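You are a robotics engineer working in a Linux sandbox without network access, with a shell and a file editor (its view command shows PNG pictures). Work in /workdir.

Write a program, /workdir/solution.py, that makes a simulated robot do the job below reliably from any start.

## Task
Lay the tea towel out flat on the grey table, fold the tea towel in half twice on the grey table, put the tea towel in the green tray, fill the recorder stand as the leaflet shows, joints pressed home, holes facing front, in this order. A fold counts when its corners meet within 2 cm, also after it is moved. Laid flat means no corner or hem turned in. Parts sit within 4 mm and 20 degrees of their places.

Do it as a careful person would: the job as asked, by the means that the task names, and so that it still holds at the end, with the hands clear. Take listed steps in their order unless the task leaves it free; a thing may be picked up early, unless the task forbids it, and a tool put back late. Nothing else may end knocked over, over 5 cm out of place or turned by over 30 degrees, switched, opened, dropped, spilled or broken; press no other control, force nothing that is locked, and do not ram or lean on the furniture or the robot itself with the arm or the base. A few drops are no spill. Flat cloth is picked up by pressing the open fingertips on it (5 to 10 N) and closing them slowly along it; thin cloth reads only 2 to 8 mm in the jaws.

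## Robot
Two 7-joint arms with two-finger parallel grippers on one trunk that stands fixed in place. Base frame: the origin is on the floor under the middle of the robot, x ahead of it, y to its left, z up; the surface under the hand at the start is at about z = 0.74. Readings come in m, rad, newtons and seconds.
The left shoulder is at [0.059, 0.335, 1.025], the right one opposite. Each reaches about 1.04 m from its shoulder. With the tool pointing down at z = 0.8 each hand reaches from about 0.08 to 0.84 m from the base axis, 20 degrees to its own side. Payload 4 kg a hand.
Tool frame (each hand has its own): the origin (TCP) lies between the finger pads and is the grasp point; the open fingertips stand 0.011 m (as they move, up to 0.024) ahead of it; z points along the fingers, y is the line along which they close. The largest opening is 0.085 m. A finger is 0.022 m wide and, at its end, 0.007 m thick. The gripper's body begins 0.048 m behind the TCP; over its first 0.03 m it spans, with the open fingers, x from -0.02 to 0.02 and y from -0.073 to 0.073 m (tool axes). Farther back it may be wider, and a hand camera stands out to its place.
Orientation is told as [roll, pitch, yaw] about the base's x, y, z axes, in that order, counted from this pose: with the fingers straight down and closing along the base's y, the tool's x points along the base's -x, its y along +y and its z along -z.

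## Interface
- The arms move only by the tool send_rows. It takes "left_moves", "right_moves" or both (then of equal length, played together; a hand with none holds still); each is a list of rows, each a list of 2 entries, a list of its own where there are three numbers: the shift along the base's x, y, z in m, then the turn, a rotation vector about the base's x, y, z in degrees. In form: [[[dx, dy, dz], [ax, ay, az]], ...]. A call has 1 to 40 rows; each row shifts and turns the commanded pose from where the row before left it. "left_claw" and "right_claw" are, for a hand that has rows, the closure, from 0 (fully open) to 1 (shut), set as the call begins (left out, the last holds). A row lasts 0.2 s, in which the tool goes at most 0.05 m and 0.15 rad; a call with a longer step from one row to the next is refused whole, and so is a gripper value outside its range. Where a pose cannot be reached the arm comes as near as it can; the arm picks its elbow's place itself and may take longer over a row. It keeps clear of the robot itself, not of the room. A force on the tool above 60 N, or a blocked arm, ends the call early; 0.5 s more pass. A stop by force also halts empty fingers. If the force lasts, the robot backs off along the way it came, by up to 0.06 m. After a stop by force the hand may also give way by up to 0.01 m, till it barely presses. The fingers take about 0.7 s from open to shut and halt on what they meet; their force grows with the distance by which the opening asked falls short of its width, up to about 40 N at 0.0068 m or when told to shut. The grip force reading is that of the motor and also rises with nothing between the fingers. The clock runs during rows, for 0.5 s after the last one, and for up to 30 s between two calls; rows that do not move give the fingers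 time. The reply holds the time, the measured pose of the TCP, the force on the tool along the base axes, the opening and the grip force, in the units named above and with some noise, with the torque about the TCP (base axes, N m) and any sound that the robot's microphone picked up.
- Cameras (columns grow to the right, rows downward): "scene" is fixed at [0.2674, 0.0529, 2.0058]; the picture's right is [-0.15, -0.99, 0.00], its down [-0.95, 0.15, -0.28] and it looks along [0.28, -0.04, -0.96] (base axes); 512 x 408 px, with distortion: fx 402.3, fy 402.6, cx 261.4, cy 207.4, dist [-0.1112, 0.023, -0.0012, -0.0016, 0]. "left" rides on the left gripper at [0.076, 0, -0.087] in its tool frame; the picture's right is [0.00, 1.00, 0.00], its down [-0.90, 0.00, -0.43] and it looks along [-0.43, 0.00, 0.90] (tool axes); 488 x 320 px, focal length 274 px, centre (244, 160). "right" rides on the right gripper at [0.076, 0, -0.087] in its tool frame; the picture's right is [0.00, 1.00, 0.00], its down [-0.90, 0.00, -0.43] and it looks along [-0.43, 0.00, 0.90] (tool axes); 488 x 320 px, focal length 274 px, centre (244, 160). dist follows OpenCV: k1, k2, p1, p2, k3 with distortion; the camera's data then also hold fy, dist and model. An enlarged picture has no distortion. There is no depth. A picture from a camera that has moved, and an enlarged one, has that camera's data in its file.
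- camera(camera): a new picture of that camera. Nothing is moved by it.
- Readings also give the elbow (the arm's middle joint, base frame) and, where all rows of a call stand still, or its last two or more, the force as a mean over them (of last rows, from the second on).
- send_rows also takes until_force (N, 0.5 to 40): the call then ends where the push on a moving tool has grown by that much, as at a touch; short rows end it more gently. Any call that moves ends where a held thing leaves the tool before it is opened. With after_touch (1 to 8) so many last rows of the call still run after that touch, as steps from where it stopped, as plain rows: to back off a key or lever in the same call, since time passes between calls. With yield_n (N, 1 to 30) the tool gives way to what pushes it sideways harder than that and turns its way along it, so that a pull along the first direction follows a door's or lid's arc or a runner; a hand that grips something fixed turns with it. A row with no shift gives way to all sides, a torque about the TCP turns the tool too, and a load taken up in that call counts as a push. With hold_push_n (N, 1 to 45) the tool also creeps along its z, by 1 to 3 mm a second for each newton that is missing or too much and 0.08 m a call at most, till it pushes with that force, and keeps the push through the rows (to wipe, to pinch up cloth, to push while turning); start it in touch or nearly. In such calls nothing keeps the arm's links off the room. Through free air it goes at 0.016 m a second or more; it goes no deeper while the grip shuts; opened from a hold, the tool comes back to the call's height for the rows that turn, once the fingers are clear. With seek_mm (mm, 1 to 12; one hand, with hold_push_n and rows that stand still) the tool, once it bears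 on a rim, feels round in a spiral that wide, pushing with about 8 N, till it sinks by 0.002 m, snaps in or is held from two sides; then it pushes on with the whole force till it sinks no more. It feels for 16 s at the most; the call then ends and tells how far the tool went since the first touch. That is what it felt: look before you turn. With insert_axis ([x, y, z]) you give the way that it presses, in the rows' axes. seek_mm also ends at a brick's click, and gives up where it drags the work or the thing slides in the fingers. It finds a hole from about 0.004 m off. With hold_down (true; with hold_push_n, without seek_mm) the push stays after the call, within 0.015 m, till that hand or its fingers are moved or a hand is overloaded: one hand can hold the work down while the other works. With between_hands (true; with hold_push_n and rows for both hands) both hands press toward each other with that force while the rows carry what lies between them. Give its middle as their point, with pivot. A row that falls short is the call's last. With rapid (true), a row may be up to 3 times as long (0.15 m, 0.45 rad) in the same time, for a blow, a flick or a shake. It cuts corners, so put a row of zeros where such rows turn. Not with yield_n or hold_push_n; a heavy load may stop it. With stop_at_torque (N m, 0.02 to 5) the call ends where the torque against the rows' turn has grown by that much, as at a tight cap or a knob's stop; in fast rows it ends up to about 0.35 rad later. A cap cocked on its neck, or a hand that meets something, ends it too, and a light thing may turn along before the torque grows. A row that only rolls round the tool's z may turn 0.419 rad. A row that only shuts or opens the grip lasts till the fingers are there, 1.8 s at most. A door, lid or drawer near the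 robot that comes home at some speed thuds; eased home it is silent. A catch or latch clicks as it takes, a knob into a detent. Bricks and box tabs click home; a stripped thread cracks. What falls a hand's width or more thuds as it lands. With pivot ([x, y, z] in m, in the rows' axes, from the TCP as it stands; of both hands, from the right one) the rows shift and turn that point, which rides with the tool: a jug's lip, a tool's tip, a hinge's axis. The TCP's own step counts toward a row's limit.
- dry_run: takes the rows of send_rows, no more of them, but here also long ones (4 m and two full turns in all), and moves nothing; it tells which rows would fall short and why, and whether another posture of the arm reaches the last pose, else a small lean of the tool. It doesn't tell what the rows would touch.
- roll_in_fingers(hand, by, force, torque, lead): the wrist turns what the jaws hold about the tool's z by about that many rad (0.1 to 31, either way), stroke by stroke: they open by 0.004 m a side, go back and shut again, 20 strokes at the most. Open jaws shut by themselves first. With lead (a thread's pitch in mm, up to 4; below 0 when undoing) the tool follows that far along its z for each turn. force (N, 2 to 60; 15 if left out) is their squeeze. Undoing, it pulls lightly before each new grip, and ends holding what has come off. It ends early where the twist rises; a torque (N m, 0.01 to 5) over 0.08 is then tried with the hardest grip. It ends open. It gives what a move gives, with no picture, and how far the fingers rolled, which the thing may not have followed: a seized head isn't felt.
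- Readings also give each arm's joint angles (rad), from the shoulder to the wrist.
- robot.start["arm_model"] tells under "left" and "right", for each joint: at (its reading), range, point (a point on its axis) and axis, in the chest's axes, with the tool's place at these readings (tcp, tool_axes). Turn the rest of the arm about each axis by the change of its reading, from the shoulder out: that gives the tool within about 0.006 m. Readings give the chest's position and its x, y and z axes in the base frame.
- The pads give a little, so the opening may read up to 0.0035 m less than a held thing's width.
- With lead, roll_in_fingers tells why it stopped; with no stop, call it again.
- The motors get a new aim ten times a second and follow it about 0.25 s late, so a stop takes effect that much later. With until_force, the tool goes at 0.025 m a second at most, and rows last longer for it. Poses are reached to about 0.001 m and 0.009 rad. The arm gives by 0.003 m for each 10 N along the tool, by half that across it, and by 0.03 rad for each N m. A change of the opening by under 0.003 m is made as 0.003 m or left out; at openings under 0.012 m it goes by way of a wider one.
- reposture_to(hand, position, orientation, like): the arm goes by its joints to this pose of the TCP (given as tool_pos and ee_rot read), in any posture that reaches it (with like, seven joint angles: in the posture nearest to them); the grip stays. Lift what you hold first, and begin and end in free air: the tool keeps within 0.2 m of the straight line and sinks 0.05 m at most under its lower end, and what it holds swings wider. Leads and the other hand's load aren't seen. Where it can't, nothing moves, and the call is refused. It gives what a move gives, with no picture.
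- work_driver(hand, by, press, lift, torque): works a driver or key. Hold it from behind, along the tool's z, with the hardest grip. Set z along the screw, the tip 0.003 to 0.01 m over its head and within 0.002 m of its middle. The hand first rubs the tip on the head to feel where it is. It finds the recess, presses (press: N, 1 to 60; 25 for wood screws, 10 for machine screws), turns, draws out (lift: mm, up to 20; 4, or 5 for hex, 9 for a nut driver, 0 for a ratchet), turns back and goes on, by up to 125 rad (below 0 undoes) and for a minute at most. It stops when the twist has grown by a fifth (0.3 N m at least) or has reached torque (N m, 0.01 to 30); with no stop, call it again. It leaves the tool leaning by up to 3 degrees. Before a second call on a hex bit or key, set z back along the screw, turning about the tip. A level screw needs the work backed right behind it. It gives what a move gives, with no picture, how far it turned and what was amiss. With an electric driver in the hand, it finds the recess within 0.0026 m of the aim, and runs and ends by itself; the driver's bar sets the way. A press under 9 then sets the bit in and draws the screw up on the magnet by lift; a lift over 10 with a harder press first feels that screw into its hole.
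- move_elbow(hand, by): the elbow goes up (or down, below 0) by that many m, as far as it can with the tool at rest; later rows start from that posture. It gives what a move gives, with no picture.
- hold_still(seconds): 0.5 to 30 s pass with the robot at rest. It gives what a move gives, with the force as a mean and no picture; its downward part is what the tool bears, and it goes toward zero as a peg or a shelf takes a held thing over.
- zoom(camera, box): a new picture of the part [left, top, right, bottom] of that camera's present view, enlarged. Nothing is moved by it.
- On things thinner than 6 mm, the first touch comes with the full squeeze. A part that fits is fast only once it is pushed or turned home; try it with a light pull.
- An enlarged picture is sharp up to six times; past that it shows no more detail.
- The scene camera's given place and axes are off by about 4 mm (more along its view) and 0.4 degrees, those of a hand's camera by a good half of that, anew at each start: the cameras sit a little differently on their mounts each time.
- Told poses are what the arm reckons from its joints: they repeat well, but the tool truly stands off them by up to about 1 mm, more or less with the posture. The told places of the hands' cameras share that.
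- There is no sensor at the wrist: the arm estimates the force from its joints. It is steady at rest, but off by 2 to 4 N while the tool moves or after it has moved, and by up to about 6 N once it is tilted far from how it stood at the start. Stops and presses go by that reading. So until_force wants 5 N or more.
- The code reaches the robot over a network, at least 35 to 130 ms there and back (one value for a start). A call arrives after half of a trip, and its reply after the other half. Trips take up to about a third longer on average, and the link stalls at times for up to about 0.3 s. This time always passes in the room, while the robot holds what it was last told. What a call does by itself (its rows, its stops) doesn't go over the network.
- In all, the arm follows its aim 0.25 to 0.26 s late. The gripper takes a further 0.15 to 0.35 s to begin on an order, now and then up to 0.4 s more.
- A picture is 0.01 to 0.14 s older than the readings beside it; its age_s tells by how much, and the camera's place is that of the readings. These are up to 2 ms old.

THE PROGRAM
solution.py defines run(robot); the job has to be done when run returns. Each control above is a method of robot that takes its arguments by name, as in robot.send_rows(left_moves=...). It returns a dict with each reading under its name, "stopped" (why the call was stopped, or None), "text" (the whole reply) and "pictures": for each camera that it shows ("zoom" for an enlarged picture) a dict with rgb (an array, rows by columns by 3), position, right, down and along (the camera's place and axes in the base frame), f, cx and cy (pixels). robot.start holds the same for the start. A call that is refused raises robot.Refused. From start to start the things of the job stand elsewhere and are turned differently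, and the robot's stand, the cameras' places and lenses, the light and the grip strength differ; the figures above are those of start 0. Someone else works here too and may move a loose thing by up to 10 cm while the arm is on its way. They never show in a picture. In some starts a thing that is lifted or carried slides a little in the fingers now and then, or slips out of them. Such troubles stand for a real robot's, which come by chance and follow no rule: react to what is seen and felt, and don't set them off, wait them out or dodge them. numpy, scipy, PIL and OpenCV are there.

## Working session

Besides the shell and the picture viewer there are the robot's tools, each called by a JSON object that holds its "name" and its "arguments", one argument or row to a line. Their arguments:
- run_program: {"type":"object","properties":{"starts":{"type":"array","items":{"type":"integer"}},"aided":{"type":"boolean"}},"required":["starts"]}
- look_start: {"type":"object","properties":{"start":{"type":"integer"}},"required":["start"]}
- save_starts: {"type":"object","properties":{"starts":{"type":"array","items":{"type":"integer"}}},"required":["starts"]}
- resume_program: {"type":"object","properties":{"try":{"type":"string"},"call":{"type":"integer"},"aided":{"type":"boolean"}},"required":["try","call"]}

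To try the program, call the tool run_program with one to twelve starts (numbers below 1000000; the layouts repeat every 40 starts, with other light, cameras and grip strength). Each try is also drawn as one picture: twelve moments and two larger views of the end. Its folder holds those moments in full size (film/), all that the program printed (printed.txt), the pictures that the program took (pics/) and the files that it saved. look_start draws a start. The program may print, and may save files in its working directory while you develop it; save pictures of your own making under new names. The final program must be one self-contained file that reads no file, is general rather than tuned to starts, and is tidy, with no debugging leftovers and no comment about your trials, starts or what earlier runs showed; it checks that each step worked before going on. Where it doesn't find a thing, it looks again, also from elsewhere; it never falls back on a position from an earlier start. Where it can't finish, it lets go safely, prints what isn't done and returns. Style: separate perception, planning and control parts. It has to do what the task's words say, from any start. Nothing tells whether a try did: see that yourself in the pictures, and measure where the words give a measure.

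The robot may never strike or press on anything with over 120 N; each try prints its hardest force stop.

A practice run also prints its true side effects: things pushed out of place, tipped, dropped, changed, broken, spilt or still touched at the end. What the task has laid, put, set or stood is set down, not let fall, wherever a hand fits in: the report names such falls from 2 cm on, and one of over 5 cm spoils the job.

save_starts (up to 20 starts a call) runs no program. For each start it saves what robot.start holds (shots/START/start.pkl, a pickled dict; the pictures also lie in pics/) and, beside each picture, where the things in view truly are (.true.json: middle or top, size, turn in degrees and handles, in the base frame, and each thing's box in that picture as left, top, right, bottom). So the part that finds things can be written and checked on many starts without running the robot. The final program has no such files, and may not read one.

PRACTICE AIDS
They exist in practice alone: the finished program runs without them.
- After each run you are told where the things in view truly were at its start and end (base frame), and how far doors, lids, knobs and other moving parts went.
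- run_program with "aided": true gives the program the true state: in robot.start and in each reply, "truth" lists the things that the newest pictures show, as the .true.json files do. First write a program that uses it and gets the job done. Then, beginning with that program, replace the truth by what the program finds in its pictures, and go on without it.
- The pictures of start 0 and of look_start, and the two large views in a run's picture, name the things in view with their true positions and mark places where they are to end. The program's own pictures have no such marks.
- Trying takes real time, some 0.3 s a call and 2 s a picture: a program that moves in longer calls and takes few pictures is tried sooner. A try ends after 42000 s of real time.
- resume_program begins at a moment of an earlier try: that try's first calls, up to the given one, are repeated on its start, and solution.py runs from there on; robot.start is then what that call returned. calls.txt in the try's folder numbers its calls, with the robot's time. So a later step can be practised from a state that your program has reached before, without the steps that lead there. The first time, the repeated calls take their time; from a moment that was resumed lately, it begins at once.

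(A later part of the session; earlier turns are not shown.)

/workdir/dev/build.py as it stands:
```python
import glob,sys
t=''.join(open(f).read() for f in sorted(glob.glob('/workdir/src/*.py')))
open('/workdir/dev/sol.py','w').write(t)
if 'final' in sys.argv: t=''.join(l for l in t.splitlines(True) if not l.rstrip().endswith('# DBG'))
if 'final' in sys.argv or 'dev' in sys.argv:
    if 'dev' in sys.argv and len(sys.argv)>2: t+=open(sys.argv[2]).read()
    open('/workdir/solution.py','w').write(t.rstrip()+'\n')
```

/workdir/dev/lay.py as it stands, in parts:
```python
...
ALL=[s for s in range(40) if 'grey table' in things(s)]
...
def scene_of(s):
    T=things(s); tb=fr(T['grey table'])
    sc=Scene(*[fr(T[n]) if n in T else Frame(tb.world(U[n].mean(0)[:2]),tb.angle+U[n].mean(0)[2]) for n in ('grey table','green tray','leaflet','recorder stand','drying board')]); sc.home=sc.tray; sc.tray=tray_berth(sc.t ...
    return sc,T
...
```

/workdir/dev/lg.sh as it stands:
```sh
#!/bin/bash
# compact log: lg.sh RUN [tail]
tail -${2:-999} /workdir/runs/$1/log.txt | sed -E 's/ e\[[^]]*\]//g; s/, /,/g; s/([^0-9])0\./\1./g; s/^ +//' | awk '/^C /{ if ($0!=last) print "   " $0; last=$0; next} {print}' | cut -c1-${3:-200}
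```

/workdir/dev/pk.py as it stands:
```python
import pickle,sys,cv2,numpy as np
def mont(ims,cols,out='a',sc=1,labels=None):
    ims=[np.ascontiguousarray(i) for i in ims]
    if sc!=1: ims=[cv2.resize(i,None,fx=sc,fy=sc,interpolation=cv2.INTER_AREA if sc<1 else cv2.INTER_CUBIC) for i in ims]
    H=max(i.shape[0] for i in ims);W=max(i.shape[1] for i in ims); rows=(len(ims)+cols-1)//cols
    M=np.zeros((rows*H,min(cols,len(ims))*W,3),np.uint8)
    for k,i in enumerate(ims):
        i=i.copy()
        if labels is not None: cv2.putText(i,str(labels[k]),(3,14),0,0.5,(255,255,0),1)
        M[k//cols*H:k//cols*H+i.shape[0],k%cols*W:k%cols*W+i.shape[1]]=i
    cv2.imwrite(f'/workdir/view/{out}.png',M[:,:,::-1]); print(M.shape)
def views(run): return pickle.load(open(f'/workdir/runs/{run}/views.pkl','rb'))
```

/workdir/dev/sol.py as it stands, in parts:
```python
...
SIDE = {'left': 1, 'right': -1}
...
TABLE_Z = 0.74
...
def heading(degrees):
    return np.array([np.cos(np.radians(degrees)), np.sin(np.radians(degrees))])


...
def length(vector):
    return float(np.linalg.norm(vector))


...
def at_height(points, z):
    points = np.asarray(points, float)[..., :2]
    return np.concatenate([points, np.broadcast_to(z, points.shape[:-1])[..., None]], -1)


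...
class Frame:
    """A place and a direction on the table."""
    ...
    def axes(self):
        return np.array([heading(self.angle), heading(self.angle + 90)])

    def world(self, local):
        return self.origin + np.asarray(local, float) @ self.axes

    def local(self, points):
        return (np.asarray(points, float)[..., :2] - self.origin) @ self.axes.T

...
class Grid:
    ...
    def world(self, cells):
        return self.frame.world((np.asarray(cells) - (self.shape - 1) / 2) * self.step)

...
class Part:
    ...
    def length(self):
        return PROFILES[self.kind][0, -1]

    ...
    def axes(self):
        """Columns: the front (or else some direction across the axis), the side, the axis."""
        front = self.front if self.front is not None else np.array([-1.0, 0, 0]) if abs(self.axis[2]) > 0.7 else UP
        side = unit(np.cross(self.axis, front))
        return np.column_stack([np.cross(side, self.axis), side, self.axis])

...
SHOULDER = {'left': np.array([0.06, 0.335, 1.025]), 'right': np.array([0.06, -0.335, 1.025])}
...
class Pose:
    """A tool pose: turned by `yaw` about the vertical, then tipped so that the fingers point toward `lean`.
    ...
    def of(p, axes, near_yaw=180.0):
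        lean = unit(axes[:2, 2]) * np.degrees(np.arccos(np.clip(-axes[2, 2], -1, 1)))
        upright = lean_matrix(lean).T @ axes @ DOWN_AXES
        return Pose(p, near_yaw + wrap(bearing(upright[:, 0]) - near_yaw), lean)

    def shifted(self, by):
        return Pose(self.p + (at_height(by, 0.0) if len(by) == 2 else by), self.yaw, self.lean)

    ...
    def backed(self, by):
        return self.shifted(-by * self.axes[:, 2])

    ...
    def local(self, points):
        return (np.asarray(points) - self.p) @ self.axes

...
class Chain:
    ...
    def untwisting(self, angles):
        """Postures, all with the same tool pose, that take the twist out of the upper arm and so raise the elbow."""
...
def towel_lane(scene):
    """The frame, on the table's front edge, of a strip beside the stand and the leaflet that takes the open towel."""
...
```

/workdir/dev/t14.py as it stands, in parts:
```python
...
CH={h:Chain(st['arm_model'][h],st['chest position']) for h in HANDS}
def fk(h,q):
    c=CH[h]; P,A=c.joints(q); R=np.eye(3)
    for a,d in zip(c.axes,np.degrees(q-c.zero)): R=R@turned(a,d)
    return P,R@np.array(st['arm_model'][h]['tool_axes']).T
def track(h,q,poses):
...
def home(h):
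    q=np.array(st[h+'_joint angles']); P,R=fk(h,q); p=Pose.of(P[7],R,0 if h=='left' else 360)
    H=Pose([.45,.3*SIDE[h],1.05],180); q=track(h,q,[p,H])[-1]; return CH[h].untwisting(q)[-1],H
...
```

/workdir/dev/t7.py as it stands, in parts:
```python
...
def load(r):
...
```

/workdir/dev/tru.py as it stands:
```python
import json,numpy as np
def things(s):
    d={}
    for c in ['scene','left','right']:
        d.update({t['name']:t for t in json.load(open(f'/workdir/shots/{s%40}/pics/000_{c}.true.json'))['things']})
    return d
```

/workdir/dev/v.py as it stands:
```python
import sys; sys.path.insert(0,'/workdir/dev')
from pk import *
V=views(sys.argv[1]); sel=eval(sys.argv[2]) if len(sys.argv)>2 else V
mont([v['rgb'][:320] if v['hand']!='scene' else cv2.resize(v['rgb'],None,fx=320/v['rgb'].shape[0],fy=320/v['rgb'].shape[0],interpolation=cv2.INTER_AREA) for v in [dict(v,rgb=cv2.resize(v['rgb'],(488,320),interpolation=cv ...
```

```bash
cd /workdir && cat dev/t14.py; cat dev/lay.py; dev/lg.sh 076_start9 | cut -c1-260 | head -60
```

```text
from lay import *
st=pickle.load(open('/workdir/shots/0/start.pkl','rb'))
CH={h:Chain(st['arm_model'][h],st['chest position']) for h in HANDS}
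def fk(h,q):
    c=CH[h]; P,A=c.joints(q); R=np.eye(3)
    for a,d in zip(c.axes,np.degrees(q-c.zero)): R=R@turned(a,d)
    return P,R@np.array(st['arm_model'][h]['tool_axes']).T
def track(h,q,poses):
    out=[]
    for a,b in zip(poses,poses[1:]):
        for t in np.linspace(0,1,int(length(b.p-a.p)/.015+a.turn_to(b)/4)+2)[1:]:
            g=a.toward(b,t)
            for _ in range(2):
                P,R=fk(h,q); q=q+np.linalg.pinv(CH[h].jacobian(q),.01)@np.r_[g.p-P[7],Rotation.from_matrix(g.axes@R.T).as_rotvec()]
        out.append(q)
    return out
def side_pose(hand,L,x,y,h,lean,psi,roll):
    s=SIDE[hand]
    return Pose(at_height(L.world([x,y]),TABLE_Z+h),L.angle+180+s*roll,lean*heading(L.angle-s*(90-psi))).backed(.024)
def home(h):
    q=np.array(st[h+'_joint angles']); P,R=fk(h,q); p=Pose.of(P[7],R,0 if h=='left' else 360)
    H=Pose([.45,.3*SIDE[h],1.05],180); q=track(h,q,[p,H])[-1]; return CH[h].untwisting(q)[-1],H
if __name__=='__main__':
  for h in HANDS: print(h,np.round(st['arm_model'][h]['range'],2).tolist(),home(h)[0].round(2))
  for s,c in ((25,.12),(13,.1),(9,.1),(0,0),(30,0),(35,.05)):
    sc,T=scene_of(s); L=towel_lane(sc); print(s,L,'wall',sc.table.world([-.32,-.6]).round(2))
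    for h in HANDS:
        y=c+SIDE[h]*.083; q,H=home(h)
        way=[H,side_pose(h,L,.1,y,.15,45,0,0),side_pose(h,L,-.019,y,0,45,0,0),side_pose(h,L,.12,y,.11,45,0,90),side_pose(h,L,.257,y,.015,45,0,180)]
        for q in track(h,q,way)[1:]:
            P=fk(h,q)[0]; print('   ',h[0],np.degrees(q).round().astype(int),'elbow',P[3].round(2),'span',round(length(P[5]-P[1]),2))
import sys; sys.path.insert(0,'/workdir/dev')
from sol import *
from tru import things
fr=lambda t:Frame(np.array(t.get('centre',t.get('top'))[:2]),t['yaw']+90)
ALL=[s for s in range(40) if 'grey table' in things(s)]
def usual(n): return np.array([np.r_[fr(T['grey table']).local(fr(T[n]).origin),fr(T[n]).angle-fr(T['grey table']).angle] for T in map(things,ALL) if n in T])
U={n:usual(n) for n in ('leaflet','green tray')}
def scene_of(s):
    T=things(s); tb=fr(T['grey table'])
    sc=Scene(*[fr(T[n]) if n in T else Frame(tb.world(U[n].mean(0)[:2]),tb.angle+U[n].mean(0)[2]) for n in ('grey table','green tray','leaflet','recorder stand','drying board')]); sc.home=sc.tray; sc.tray=tray_berth(sc.table)
    return sc,T
if __name__=='__main__':
    for n,u in U.items(): print(n,u.min(0).round(2),u.max(0).round(2))
[[.9987,-.0399,-.0312],[-.0506,-.787,-.6149],[-.0,.6157,-.788]]
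#1 t276 l<[.2779,.324,.8128] y177 l38@-93> F[.1,-.2,.1] g.0605  
   C [[554,305,3],[275,320,-16],[273,320,-22],[556,307,1],.761]
#2 t278 l<[.2784,.3244,.7478] y177 l38@-93> F[1.0,1.0,-.3] g.0605  
#4 t279 l<[.2765,.3005,.748] y177 l38@-93> F[2.2,1.6,-1.6] g.0605  
   C [[554,305,3],[275,318,-16],[272,314,-21],[556,307,1],.761]
#6 t280 l<[.2716,.3003,.7776] y177 l38@-93> F[.7,-1.0,-.8] g.0605  
   C [[554,305,3],[267,318,14],[262,315,11],[556,307,1],.761]
#8 t282 l<[.2726,.3086,.7755] y177 l38@-93> F[2.0,-.3,-1.1] g.0451  
   C [[554,305,3],[267,319,14],[263,315,11],[556,307,1],.761]
#9 t282 l<[.273,.3146,.7725] y177 l38@-93> F[1.6,.0,-1.0] g.0304  
   C [[554,305,3],[267,318,14],[262,313,10],[556,307,1],.761]
#10 t284 l<[.2732,.3221,.7682] y177 l38@-93> F[.7,1.2,-.7] g.0151  
   C [[554,305,3],[267,319,14],[262,314,10],[556,307,1],.761]
#11 t284 l<[.2719,.3272,.7634] y177 l39@-93> F[-.1,.4,-1.2] g.0023  
   C [[548,310,3],[265,319,13],[261,315,7],[550,312,1],.762]
#13 t286 l<[.313,.321,.8253] y221 l38@-93> F[-.5,1.7,-3.0] g.0023 r<[.3142,.1502,.8307] y149 l4@91> F[.9,.7,-1.1] g.0023  
   C [[545,312,3],[309,310,77],[304,303,74],[547,314,1],.822]
[-25.0,34.0,12.0,131.0,-45.0,54.0,37.0] [70.0,43.0,15.0,87.0,-16.0,49.0,-79.0]
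#16 t289 l<[.4097,.3121,.8555] y264 l38@-93> F[.9,-3.4,-1.9] g.0023 r<[.401,.1448,.8582] y122 l8@86> F[-1.8,3.3,-.5] g.0023  
   C [[540,313,3],[409,300,108],[408,290,107],[542,315,1],.85]
[-10.0,36.0,22.0,115.0,-48.0,67.0,-19.0] [63.0,43.0,21.0,81.0,-23.0,54.0,-93.0]
#19 t291 l<[.5052,.3076,.8334] y308 l38@-94> F[-.2,-4.4,-.8] g.0023 r<[.4882,.1336,.8358] y94 l12@88> F[-.9,6.0,-.4] g.0023  
   C [[540,313,3],[507,297,85],[512,287,83],[541,315,1],.829]
[-3.0,47.0,28.0,98.0,-55.0,75.0,-69.0] [55.0,50.0,24.0,73.0,-33.0,56.0,-108.0]
#22 t293 l<[.5478,.3123,.7777] y352 l38@-93> F[.3,-4.3,3.4] g.0023 r<[.5237,.1243,.7784] y67 l15@88> F[-.2,5.6,2.6] g.0023  
   C [[538,312,2],[550,304,27],[560,298,22],[540,313,1],.779]
[.0,58.0,34.0,91.0,-63.0,78.0,-109.0] [52.0,56.0,25.0,73.0,-43.0,51.0,-124.0]
CALLS 26
#27 t294 l<[.5457,.31,.7791] y352 l37@-93> F[.6,1.7,-.6] g.0176 r<[.5228,.1212,.7738] y67 l14@88> F[-.6,.2,-.4] g.0185  
   C [[533,318,2],[547,306,32],[560,287,27],[534,319,1],.786]
#28 t296 l<[.5474,.3357,.7821] y352 l38@-93> F[2.6,1.2,-1.2] g.0176 r<[.5232,.1237,.8075] y67 l15@85> F[-.6,-.8,-1.2] g.0185  
   C [[534,318,3],[584,302,1],[503,313,28],[535,319,1],.786]
#29 t297 l<[.5493,.3733,.8289] y352 l38@-93> F[.1,.4,-2.5] g.0176 r<[.5216,.108,.8651] y67 l15@85> F[-.8,1.0,-2.1] g.0185  
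#30 t303 r<[.42,-.3701,1.1004] y180 l0@-90> F[-.3,.7,-.2] g.0185  
#31 t311 l<[.423,.2134,1.1112] y180 l25@-0> F[.3,1.2,-1.8] g.0848  
SEE area .0262 sides [.1908,.1618,.1959,.1032] fault .0168 skew .031
TRUE open .23 top .786 03 12 01 23 02 13 [2,86,52,42,40,51]
```

```bash
cd /workdir && python -c "
import pickle,numpy as np
s=pickle.load(open('shots/9/start.pkl','rb'))
print({k:v for k,v in s['arm_model']['right'].items()})
V=pickle.load(open('runs/076_start9/views.pkl','rb'))
print(V[-1]['truth']['tea towel'])
"; cat dev/x3.py dev/x1.py
```

```text
{'at': [-0.69324, 0.45047, -1.1486, 1.61129, 0.41836, 1.35525, 2.63039], 'range': [[-3.05433, 3.05433], [-2.19911, 2.19911], [-3.05433, 3.05433], [0.03491, 2.53073], [-3.05433, 3.05433], [-2.04204, 2.04204], [-3.05433, 3.05433]], 'point': [[0.06, -0.33, -0.1284], [0.0566, -0.3341, 0.0], [0.1229, -0.3976, 0.1894], [0.191, -0.4508, 0.3813], [0.3664, -0.346, 0.3391], [0.4566, -0.2954, 0.3164], [0.4563, -0.2952, 0.1489]], 'axis': [[0.0, 0.0, 1.0], [0.6391, 0.7691, 0.0], [-0.3349, 0.2783, -0.9002], [-0.3697, 0.84, 0.3972], [-0.8525, -0.4767, 0.2147], [-0.488, 0.8729, 0.0005], [0.001, 0.0, 1.0]], 'slides': [False, False, False, False, False, False, False], 'tcp': [0.4562, -0.2952, 0.0069], 'tool_axes': [[-1.0, 0.0015, 0.001], [0.0015, 1.0, 0.0], [-0.001, 0.0, -1.0]]}
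{'name': 'tea towel', 'centre': [0.5, 0.22, 0.746], 'corners': [[0.453, 0.108, 0.741], [0.57, 0.128, 0.742], [0.575, 0.311, 0.747], [0.419, 0.303, 0.742]], 'top_z': 0.786, 'own_corners': [[0.534, 0.318, 0.743], [0.584, 0.302, 0.741], [0.503, 0.313, 0.768], [0.535, 0.319, 0.741]], 'lies_open': 0.23}


def run(robot):
    try:
        arms=Arms(robot); scene,pics=survey(arms)
        pickle.dump((arms.mount,arms.grey,[(f.origin,f.angle) for f in (scene.table,scene.tray,scene.leaflet,scene.stand,scene.board)]),open('state.pkl','wb'))
        job=TowelJob(arms,scene); log('lane',job.lane); TowelJob.fold_into_tray.__defaults__=(1,)
        arms.watch=1; log('NOTE',job.run())
    except Exception:
        import traceback; log(traceback.format_exc())
    finally: pickle.dump(KEEP,open('views.pkl','wb'))


def run(robot):
    try:
        arms=Arms(robot); scene,pics=survey(arms)
        tw=Towel(pics,scene.table.world([-.05,0]),.755,.002)
        job=RecorderJob(arms,scene); job.travel('right',REST['right'])
        g=eased('left',Pose(at_height(tw.centre,.77),180)); job.travel('left',g.at_z(.88),opening=.07); arms.move({'left':g},until_force=8); arms.stay(['left'],opening=0)
        t=eased('left',Pose(at_height(scene.tray.origin,.8),180))
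        arms.go({'left':eased('left',g.at_z(1.05))},{'left':eased('left',t.at_z(1.05))},{'left':t.at_z(.83)},step=.03); arms.stay(['left'],opening=WIDEST)
        job.travel('left',REST['left'])
        log('RESULT',job.run())
    except Exception:
        import traceback; log(traceback.format_exc())
    finally: pickle.dump(KEEP,open('views.pkl','wb'))
```

```bash
cd /workdir
cat > dev/t16.py <<'E'
from t14 import *
def by_point(point,yaw,lean,local):
    p=Pose(point,yaw,lean); return p.shifted(-p.axes@local)
sc,T=scene_of(9); L=towel_lane(sc); print(L,'wall',sc.table.world([-.32,-.6]).round(2),'board',sc.board,'stand',sc.stand,'leaf',sc.leaflet)
a=-3; F=Frame(L.world([0,L.local([.2764,.3213])[1]]),a); hold=np.array([0,0,.013])
PATH=[(-.02,.015,0),(.01,.05,50),(.06,.095,80),(.135,.135,100),(.2,.1,130),(.245,.055,160),(.262,.03,175)]
for h,q,y,l0 in (('left',[-25,34,12,131,-45,54,37],0,38),('right',[70,43,15,87,-16,49,-79],-.175,0)):
  for lm in (45,60):
    q1=np.radians(q); P,R=fk(h,q1); way=[Pose.of(P[7],R,180)]
    for x,z,th in PATH:
        lean=l0+(lm-l0)*min(1,th/80)
        way.append(by_point(at_height(F.world([x,y]),TABLE_Z+z),a+180+SIDE[h]*th,lean*heading(a-SIDE[h]*90),hold))
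    for q2 in track(h,q1,way):
        P=fk(h,q2)[0]; u=CH[h].untwisting(q2)[-1]; print('   ',h[0],lm,np.degrees(q2).round().astype(int),'elbow',P[3].round(2),'span',round(length(P[5]-P[1]),2),'untw',np.degrees(u).round().astype(int))
E
cd dev && python build.py && python t16.py
```

```text
Frame(origin=array([0.28140681, 0.16209696]), angle=-4.0) wall [ 0.23 -0.53] board Frame(origin=array([ 0.472, -0.381]), angle=-1.0) stand Frame(origin=array([ 0.486, -0.129]), angle=7.0) leaf Frame(origin=array([ 0.762, -0.326]), angle=0.0)
    l 45 [-41  45  -1 136 -46  37  90] elbow [0.28 0.53 1.32] span 0.29 untw [-41  45   0 136 -47  37  91]
    l 45 [-29  42  14 130 -48  55  40] elbow [0.3  0.47 1.34] span 0.33 untw [-39  42   0 130 -42  48  32]
    l 45 [-21  39  21 121 -47  69   1] elbow [0.31 0.43 1.35] span 0.37 untw [-35  38   0 121 -40  60  -9]
    l 45 [-13  39  24 109 -49  78 -31] elbow [0.32 0.39 1.35] span 0.44 untw [-29  37   0 108 -40  69 -41]
    l 45 [ -8  48  28  98 -56  82 -63] elbow [0.37 0.38 1.3 ] span 0.49 untw [-25  45   0  97 -42  69 -75]
    l 45 [ -5  57  31  90 -62  84 -93] elbow [0.41 0.37 1.25] span 0.53 untw [ -23   54    0   89  -43   68 -106]
    l 45 [  -4   61   32   86  -65   85 -109] elbow [0.43 0.36 1.22] span 0.54 untw [ -22   58    0   85  -44   67 -121]
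    l 60 [-41  45  -1 136 -46  37  90] elbow [0.28 0.53 1.32] span 0.29 untw [-41  45   0 136 -47  37  91]
    l 60 [-35  49  12 125 -46  63  42] elbow [0.32 0.52 1.3 ] span 0.35 untw [-44  49   0 125 -40  57  35]
    l 60 [-29  50  17 115 -48  80   7] elbow [0.34 0.49 1.29] span 0.41 untw [-41  49   0 115 -41  72  -2]
    l 60 [-21  48  21 104 -52  90 -24] elbow [0.35 0.45 1.3 ] span 0.46 untw [-35  47   0 103 -44  80 -33]
    l 60 [-16  57  24  93 -59  94 -58] elbow [0.4  0.43 1.25] span 0.52 untw [-30  55   0  92 -47  81 -67]
    l 60 [-13  66  27  83 -66  96 -90] elbow [0.43 0.42 1.2 ] span 0.56 untw [ -28   63    0   82  -49   81 -100]
    l 60 [ -12   70   28   78  -68   97 -106] elbow [0.45 0.42 1.17] span 0.58 untw [ -27   67    0   78  -50   81 -115]
    r 45 [ 72  47   8  91  -9  42 -62] elbow [ 0.16 -0.04  1.31] span 0.52 untw [ 67  47   0  91   0  42 -70]
    r 45 [ 40  40 -21 116 -40   2 -67] elbow [ 0.27 -0.16  1.35] span 0.4 untw [ 55  37   0 116 -83  15 -29]
    r 45 [  5  55 -57 121 -38 -14 -77] elbow [ 0.4  -0.31  1.27] span 0.37 untw [  42   37    0  122   70  -33 -200]
    r 45 [  7  45 -43 109 -51   9 -87] elbow [ 0.35 -0.3   1.33] span 0.43 untw [ 35  36   0 110 -88  34 -60]
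    r 45 [  11   49  -29  100  -58   19 -107] elbow [ 0.37 -0.27  1.3 ] span 0.48 untw [ 30  44   0 101 -82  37 -93]
    r 45 [  15   55  -20   92  -63   26 -130] elbow [ 0.39 -0.25  1.27] span 0.51 untw [  27   52    0   93  -80   38 -122]
    r 45 [  16   58  -17   89  -66   28 -142] elbow [ 0.4  -0.23  1.25] span 0.53 untw [  26   56    0   89  -80   39 -136]
    r 60 [ 72  47   8  91  -9  42 -62] elbow [ 0.16 -0.04  1.31] span 0.52 untw [ 67  47   0  91   0  42 -70]
    r 60 [ 21  50 -44 123 -30 -16 -66] elbow [ 0.36 -0.22  1.3 ] span 0.36 untw [  51   39    0  124   58  -25 -165]
    r 60 [ -7  77 -68 127 -14 -28 -78] elbow [ 0.46 -0.39  1.12] span 0.34 untw [  35   46    0  129   56  -57 -175]
    r 60 [-12  70 -69 116 -29 -10 -87] elbow [ 0.44 -0.42  1.17] span 0.4 untw [  28   42    0  117   74  -52 -214]
    r 60 [-11  73 -62 105 -42   1 -99] elbow [ 0.45 -0.42  1.16] span 0.45 untw [  24   50    0  104 -102   52  -67]
    r 60 [  -8   75  -53   96  -55   11 -115] elbow [ 0.46 -0.39  1.14] span 0.5 untw [  22   58    0   97 -100   53  -97]
    r 60 [  -6   76  -48   92  -60   16 -125] elbow [ 0.46 -0.38  1.13] span 0.52 untw [  21   62    0   93  -99   53 -112]
```

```bash
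cd /workdir && cat dev/m.py; python dev/v.py 076_start9 'V[4:]' 4 0.8; dev/lg.sh 075_start9 | cut -c1-220 | tail -32
```

```text
import sys; sys.path.insert(0,'/workdir/dev')
from pk import *
ims=[];labs=[]
for a in sys.argv[3:]:
    r,c=a.split(':'); V=views(r)
    for k in c.split(','):
        v=next(v for v in V if v['call']==int(k)); ims.append(cv2.resize(v['rgb'],(488,320),interpolation=cv2.INTER_AREA)); labs.append(r.split('start')[1]+'#'+k)
mont(ims,int(sys.argv[1]),sc=float(sys.argv[2]),labels=labs)
(512, 1560, 3)
   C [[335,296,1],[324,9,1],[672,-10,1],[688,284,3],.777]
#15 t243 l<[.269,.2869,.967] y266 l0@64> F[1.7,.2,-2.1] g.0027 r<[.2518,.0457,.9667] y266 l0@-94> F[.7,.2,-1.9] g.0023  
   C [[251,309,23],[233,24,25],[242,18,24],[265,311,21],.959]
#16 t244 l<[.2692,.2869,.9666] y266 l0@86> F[1.8,.1,-2.4] g.0027 r<[.2522,.0458,.9664] y266 l0@-116> F[.8,.3,-2.0] g.0023  
   C [[260,308,22],[250,23,24],[257,17,24],[277,310,20],.958]
#17 t251 l<[.5097,.2705,.7919] y266 l0@-128> F[-.2,1.8,-2.4] g.0027 r<[.4926,.0285,.794] y266 l0@-4> F[-.2,.1,-1.4] g.0023  
   C [[338,304,3],[322,15,3],[321,12,1],[337,306,1],.786]
#18 t252 l<[.5095,.2706,.7918] y266 l0@-128> F[.1,1.9,-2.1] g.0296  
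   C [[338,304,3],[322,15,3],[321,12,1],[337,306,1],.785]
#19 t253 l<[.5091,.2707,.8521] y266 l0@-94> F[.7,1.3,-1.5] g.0296  
[{'left': <[.426,.2603,.769] y266 l0@-180>,'right': <[.4935,.0287,.77] y266 l0@0>},{'left': <[.4706,.2662,.769] y251 l0@-180>,'right': <[.4759,.0251,.77] y251 l0@0>},{'left': <[.5076,.2654,.769] y236 
#20 t255 r<[.4943,.0284,.7698] y266 l0@131> F[-1.1,.6,.3] g.0023  
   C [[338,304,3],[322,15,3],[322,12,1],[337,306,1],.761]
#21 t256 l<[.426,.2605,.7619] y266 l0@-128> F[-.5,.7,.0] g.0655  
   C [[338,304,3],[322,15,3],[322,12,1],[337,306,1],.762]
#22 t258 l<[.4262,.2607,.759] y266 l0@86> F[-1.2,.2,8.7] g.0664 8  
   C [[338,304,4],[322,15,3],[322,12,1],[337,306,1],.762]
#23 t265 l<[.5123,.2178,.7591] y176 l0@-4> F[1.4,1.3,8.6] g.0659 r<[.2778,.1505,.7696] y176 l0@176> F[.2,-.5,-1.1] g.0023  
   C [[554,306,4],[275,320,-16],[273,320,-22],[556,308,1],.761]
#24 t266 l<[.5095,.2173,.8151] y176 l0@-94> F[1.2,-1.3,-2.6] g.0655  
   C [[554,305,3],[275,320,-16],[273,320,-22],[556,307,1],.761]
<[.4142,.3711,1.0463] y270 l10@90>
#25 t270 l<[.4141,.3707,1.0471] y270 l10@90> F[-.6,-.1,-1.9] g.0853  
TIPS [([.2637,.1548],39),([.2865,.1372],51),([.5446,.1151],131),([.553,.306],225),([.2764,.3213],-51),([.266,.2739],2)] [([.2637,.1548],-.54),([.2622,.1543],np.float64(-.21)),([.2829,.1363],np.float64
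0 .33 .302 every row is in reach
-.05 .33 .2687 every row is in reach
0 .28 .2697 every row is in reach
-.05 .28 .2317 every row is in reach
0 .23 .2434 every row is in reach
-.05 .23 .2005 left hand would fall short: row 22,23 (row 22: joint 4 at its end (1 is at the shoulder); short by .024 m and .0 rad; no clear posture reaches the last pose from here; it does with the 
0 .18 .2253 left hand would fall short: row 23 (row 23: joint 4 at its end (1 is at the shoulder); short by .025 m and .0 rad; no clear posture reaches the last pose from here; it does with the tool t
-.05 .18 .1782 left hand would fall short: row 21,22,23 (row 21: joint 4 at its end (1 is at the shoulder); short by .03 m and .0 rad; no clear posture reaches the last pose from here; it does with th
```

View /workdir/view/a.png

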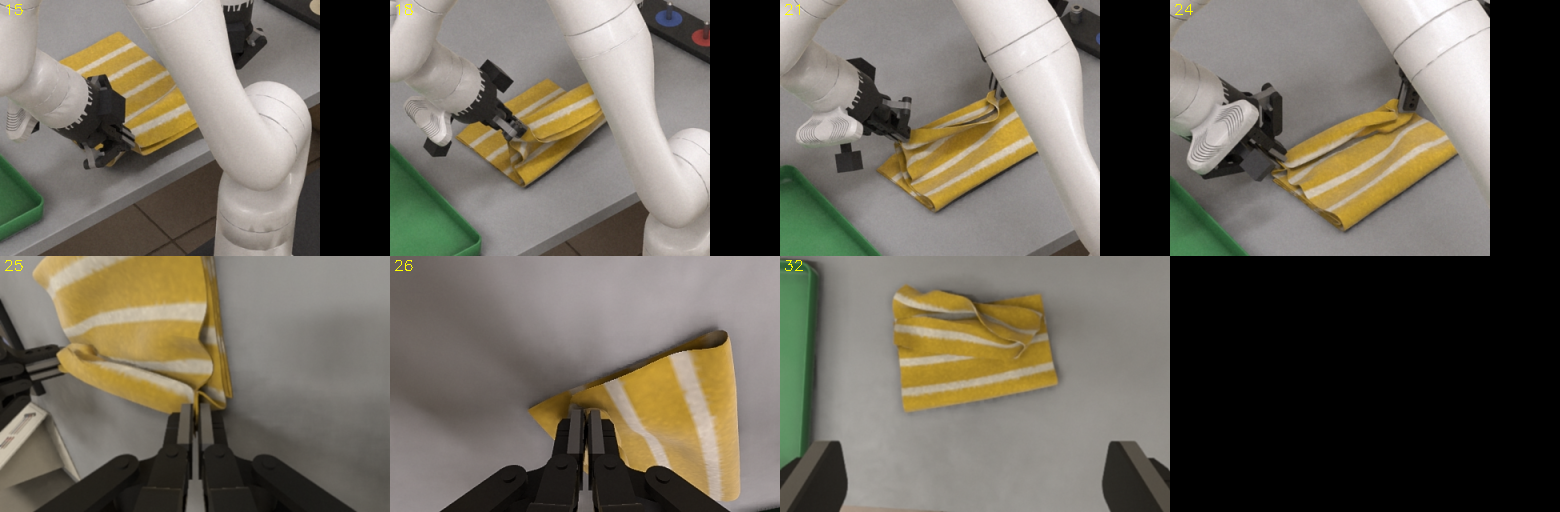

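```bash
cd /workdir/dev && cat > t17.py <<'E'
from lay import *
R=[]
for s in ALL:
    sc,T=scene_of(s); L=towel_lane(sc); tb=sc.table
    def ymin(lean,span=.265):
        for y in np.arange(.6,-.3,-.005):
            w=Pose(at_height(tb.world([-.336,y]),.735),180,lean*heading(tb.angle-90)).backed(.31).p-SHOULDER['left']
            if length(w)<span: return y
        return -.3
    R.append([s,L.origin[0],tb.angle,tb.origin[1],tb.local(L.origin)[1],ymin(38),ymin(50),*(tb.local(sc.home.origin)+[.32,0]),sc.home.angle-tb.angle])
for r in sorted(R,key=lambda r:r[1]): print('%2d edge %.3f a %3d ty %5.2f | lane %5.2f ymin %5.2f %5.2f | tray %.2f %.2f %d'%tuple(r))
E
python t17.py
```

```text
25 edge 0.232 a   6 ty  0.11 | lane  0.17 ymin  0.29  0.23 | tray 0.25 0.33 12
 6 edge 0.246 a   5 ty  0.10 | lane  0.10 ymin  0.29  0.23 | tray 0.25 0.33 3
20 edge 0.258 a   0 ty -0.01 | lane  0.21 ymin  0.34  0.28 | tray 0.23 0.32 -1
22 edge 0.259 a  -1 ty  0.05 | lane  0.17 ymin  0.26  0.20 | tray 0.25 0.33 3
33 edge 0.264 a   3 ty  0.13 | lane  0.12 ymin  0.22  0.16 | tray 0.30 0.36 16
36 edge 0.266 a   3 ty  0.04 | lane  0.14 ymin  0.31  0.25 | tray 0.21 0.31 -9
13 edge 0.275 a  -5 ty -0.05 | lane  0.15 ymin  0.29  0.22 | tray 0.25 0.33 3
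 9 edge 0.281 a  -4 ty  0.04 | lane  0.10 ymin  0.20  0.13 | tray 0.25 0.33 3
 3 edge 0.295 a  -5 ty  0.00 | lane  0.12 ymin  0.20  0.12 | tray 0.25 0.33 3
 4 edge 0.296 a   1 ty  0.09 | lane  0.14 ymin  0.20  0.13 | tray 0.18 0.35 2
24 edge 0.300 a   4 ty  0.00 | lane  0.13 ymin  0.34  0.27 | tray 0.22 0.35 6
31 edge 0.309 a  -1 ty -0.09 | lane  0.16 ymin  0.32  0.24 | tray 0.25 0.33 3
11 edge 0.319 a   1 ty  0.09 | lane  0.14 ymin  0.17  0.08 | tray 0.26 0.34 3
29 edge 0.319 a  -3 ty  0.05 | lane  0.12 ymin  0.14 -0.30 | tray 0.21 0.36 4
15 edge 0.324 a  -7 ty  0.03 | lane  0.15 ymin -0.30 -0.30 | tray 0.25 0.33 3
 2 edge 0.325 a  -3 ty -0.04 | lane  0.12 ymin  0.16 -0.30 | tray 0.17 0.29 4
19 edge 0.326 a  -6 ty -0.11 | lane  0.13 ymin -0.30 -0.30 | tray 0.22 0.29 7
21 edge 0.328 a  -4 ty -0.01 | lane  0.10 ymin -0.30 -0.30 | tray 0.25 0.33 3
12 edge 0.328 a   3 ty  0.03 | lane  0.12 ymin  0.24  0.15 | tray 0.21 0.34 15
18 edge 0.333 a  -3 ty -0.07 | lane  0.12 ymin -0.30 -0.30 | tray 0.22 0.31 12
39 edge 0.338 a   3 ty  0.06 | lane  0.09 ymin  0.19 -0.30 | tray 0.28 0.31 -13
26 edge 0.339 a  -3 ty -0.03 | lane  0.20 ymin -0.30 -0.30 | tray 0.25 0.33 3
28 edge 0.350 a   4 ty  0.07 | lane  0.10 ymin  0.13 -0.30 | tray 0.25 0.33 3
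38 edge 0.352 a   4 ty  0.06 | lane  0.09 ymin  0.15 -0.30 | tray 0.25 0.33 3
10 edge 0.362 a   3 ty -0.04 | lane  0.12 ymin -0.30 -0.30 | tray 0.26 0.36 16
34 edge 0.364 a   2 ty  0.04 | lane  0.09 ymin -0.30 -0.30 | tray 0.34 0.37 -23
14 edge 0.376 a   2 ty  0.00 | lane  0.09 ymin -0.30 -0.30 | tray 0.33 0.33 -10
 0 edge 0.389 a  -4 ty  0.02 | lane  0.09 ymin -0.30 -0.30 | tray 0.32 0.35 19
 8 edge 0.391 a  -6 ty  0.04 | lane  0.09 ymin -0.30 -0.30 | tray 0.20 0.35 13
 7 edge 0.396 a  -4 ty -0.07 | lane  0.13 ymin -0.30 -0.30 | tray 0.25 0.33 3
 1 edge 0.401 a   2 ty -0.02 | lane  0.09 ymin -0.30 -0.30 | tray 0.26 0.34 -3
23 edge 0.402 a  -4 ty  0.04 | lane  0.11 ymin -0.30 -0.30 | tray 0.25 0.33 3
35 edge 0.406 a  -4 ty -0.12 | lane  0.13 ymin -0.30 -0.30 | tray 0.25 0.33 3
 5 edge 0.419 a   0 ty -0.06 | lane  0.11 ymin -0.30 -0.30 | tray 0.25 0.33 3
32 edge 0.421 a  -5 ty -0.05 | lane  0.11 ymin -0.30 -0.30 | tray 0.25 0.33 3
37 edge 0.437 a  -3 ty  0.07 | lane  0.10 ymin -0.30 -0.30 | tray 0.25 0.33 3
17 edge 0.441 a  -7 ty -0.03 | lane  0.09 ymin -0.30 -0.30 | tray 0.25 0.33 3
30 edge 0.447 a  -4 ty  0.06 | lane  0.09 ymin -0.30 -0.30 | tray 0.25 0.33 3
```

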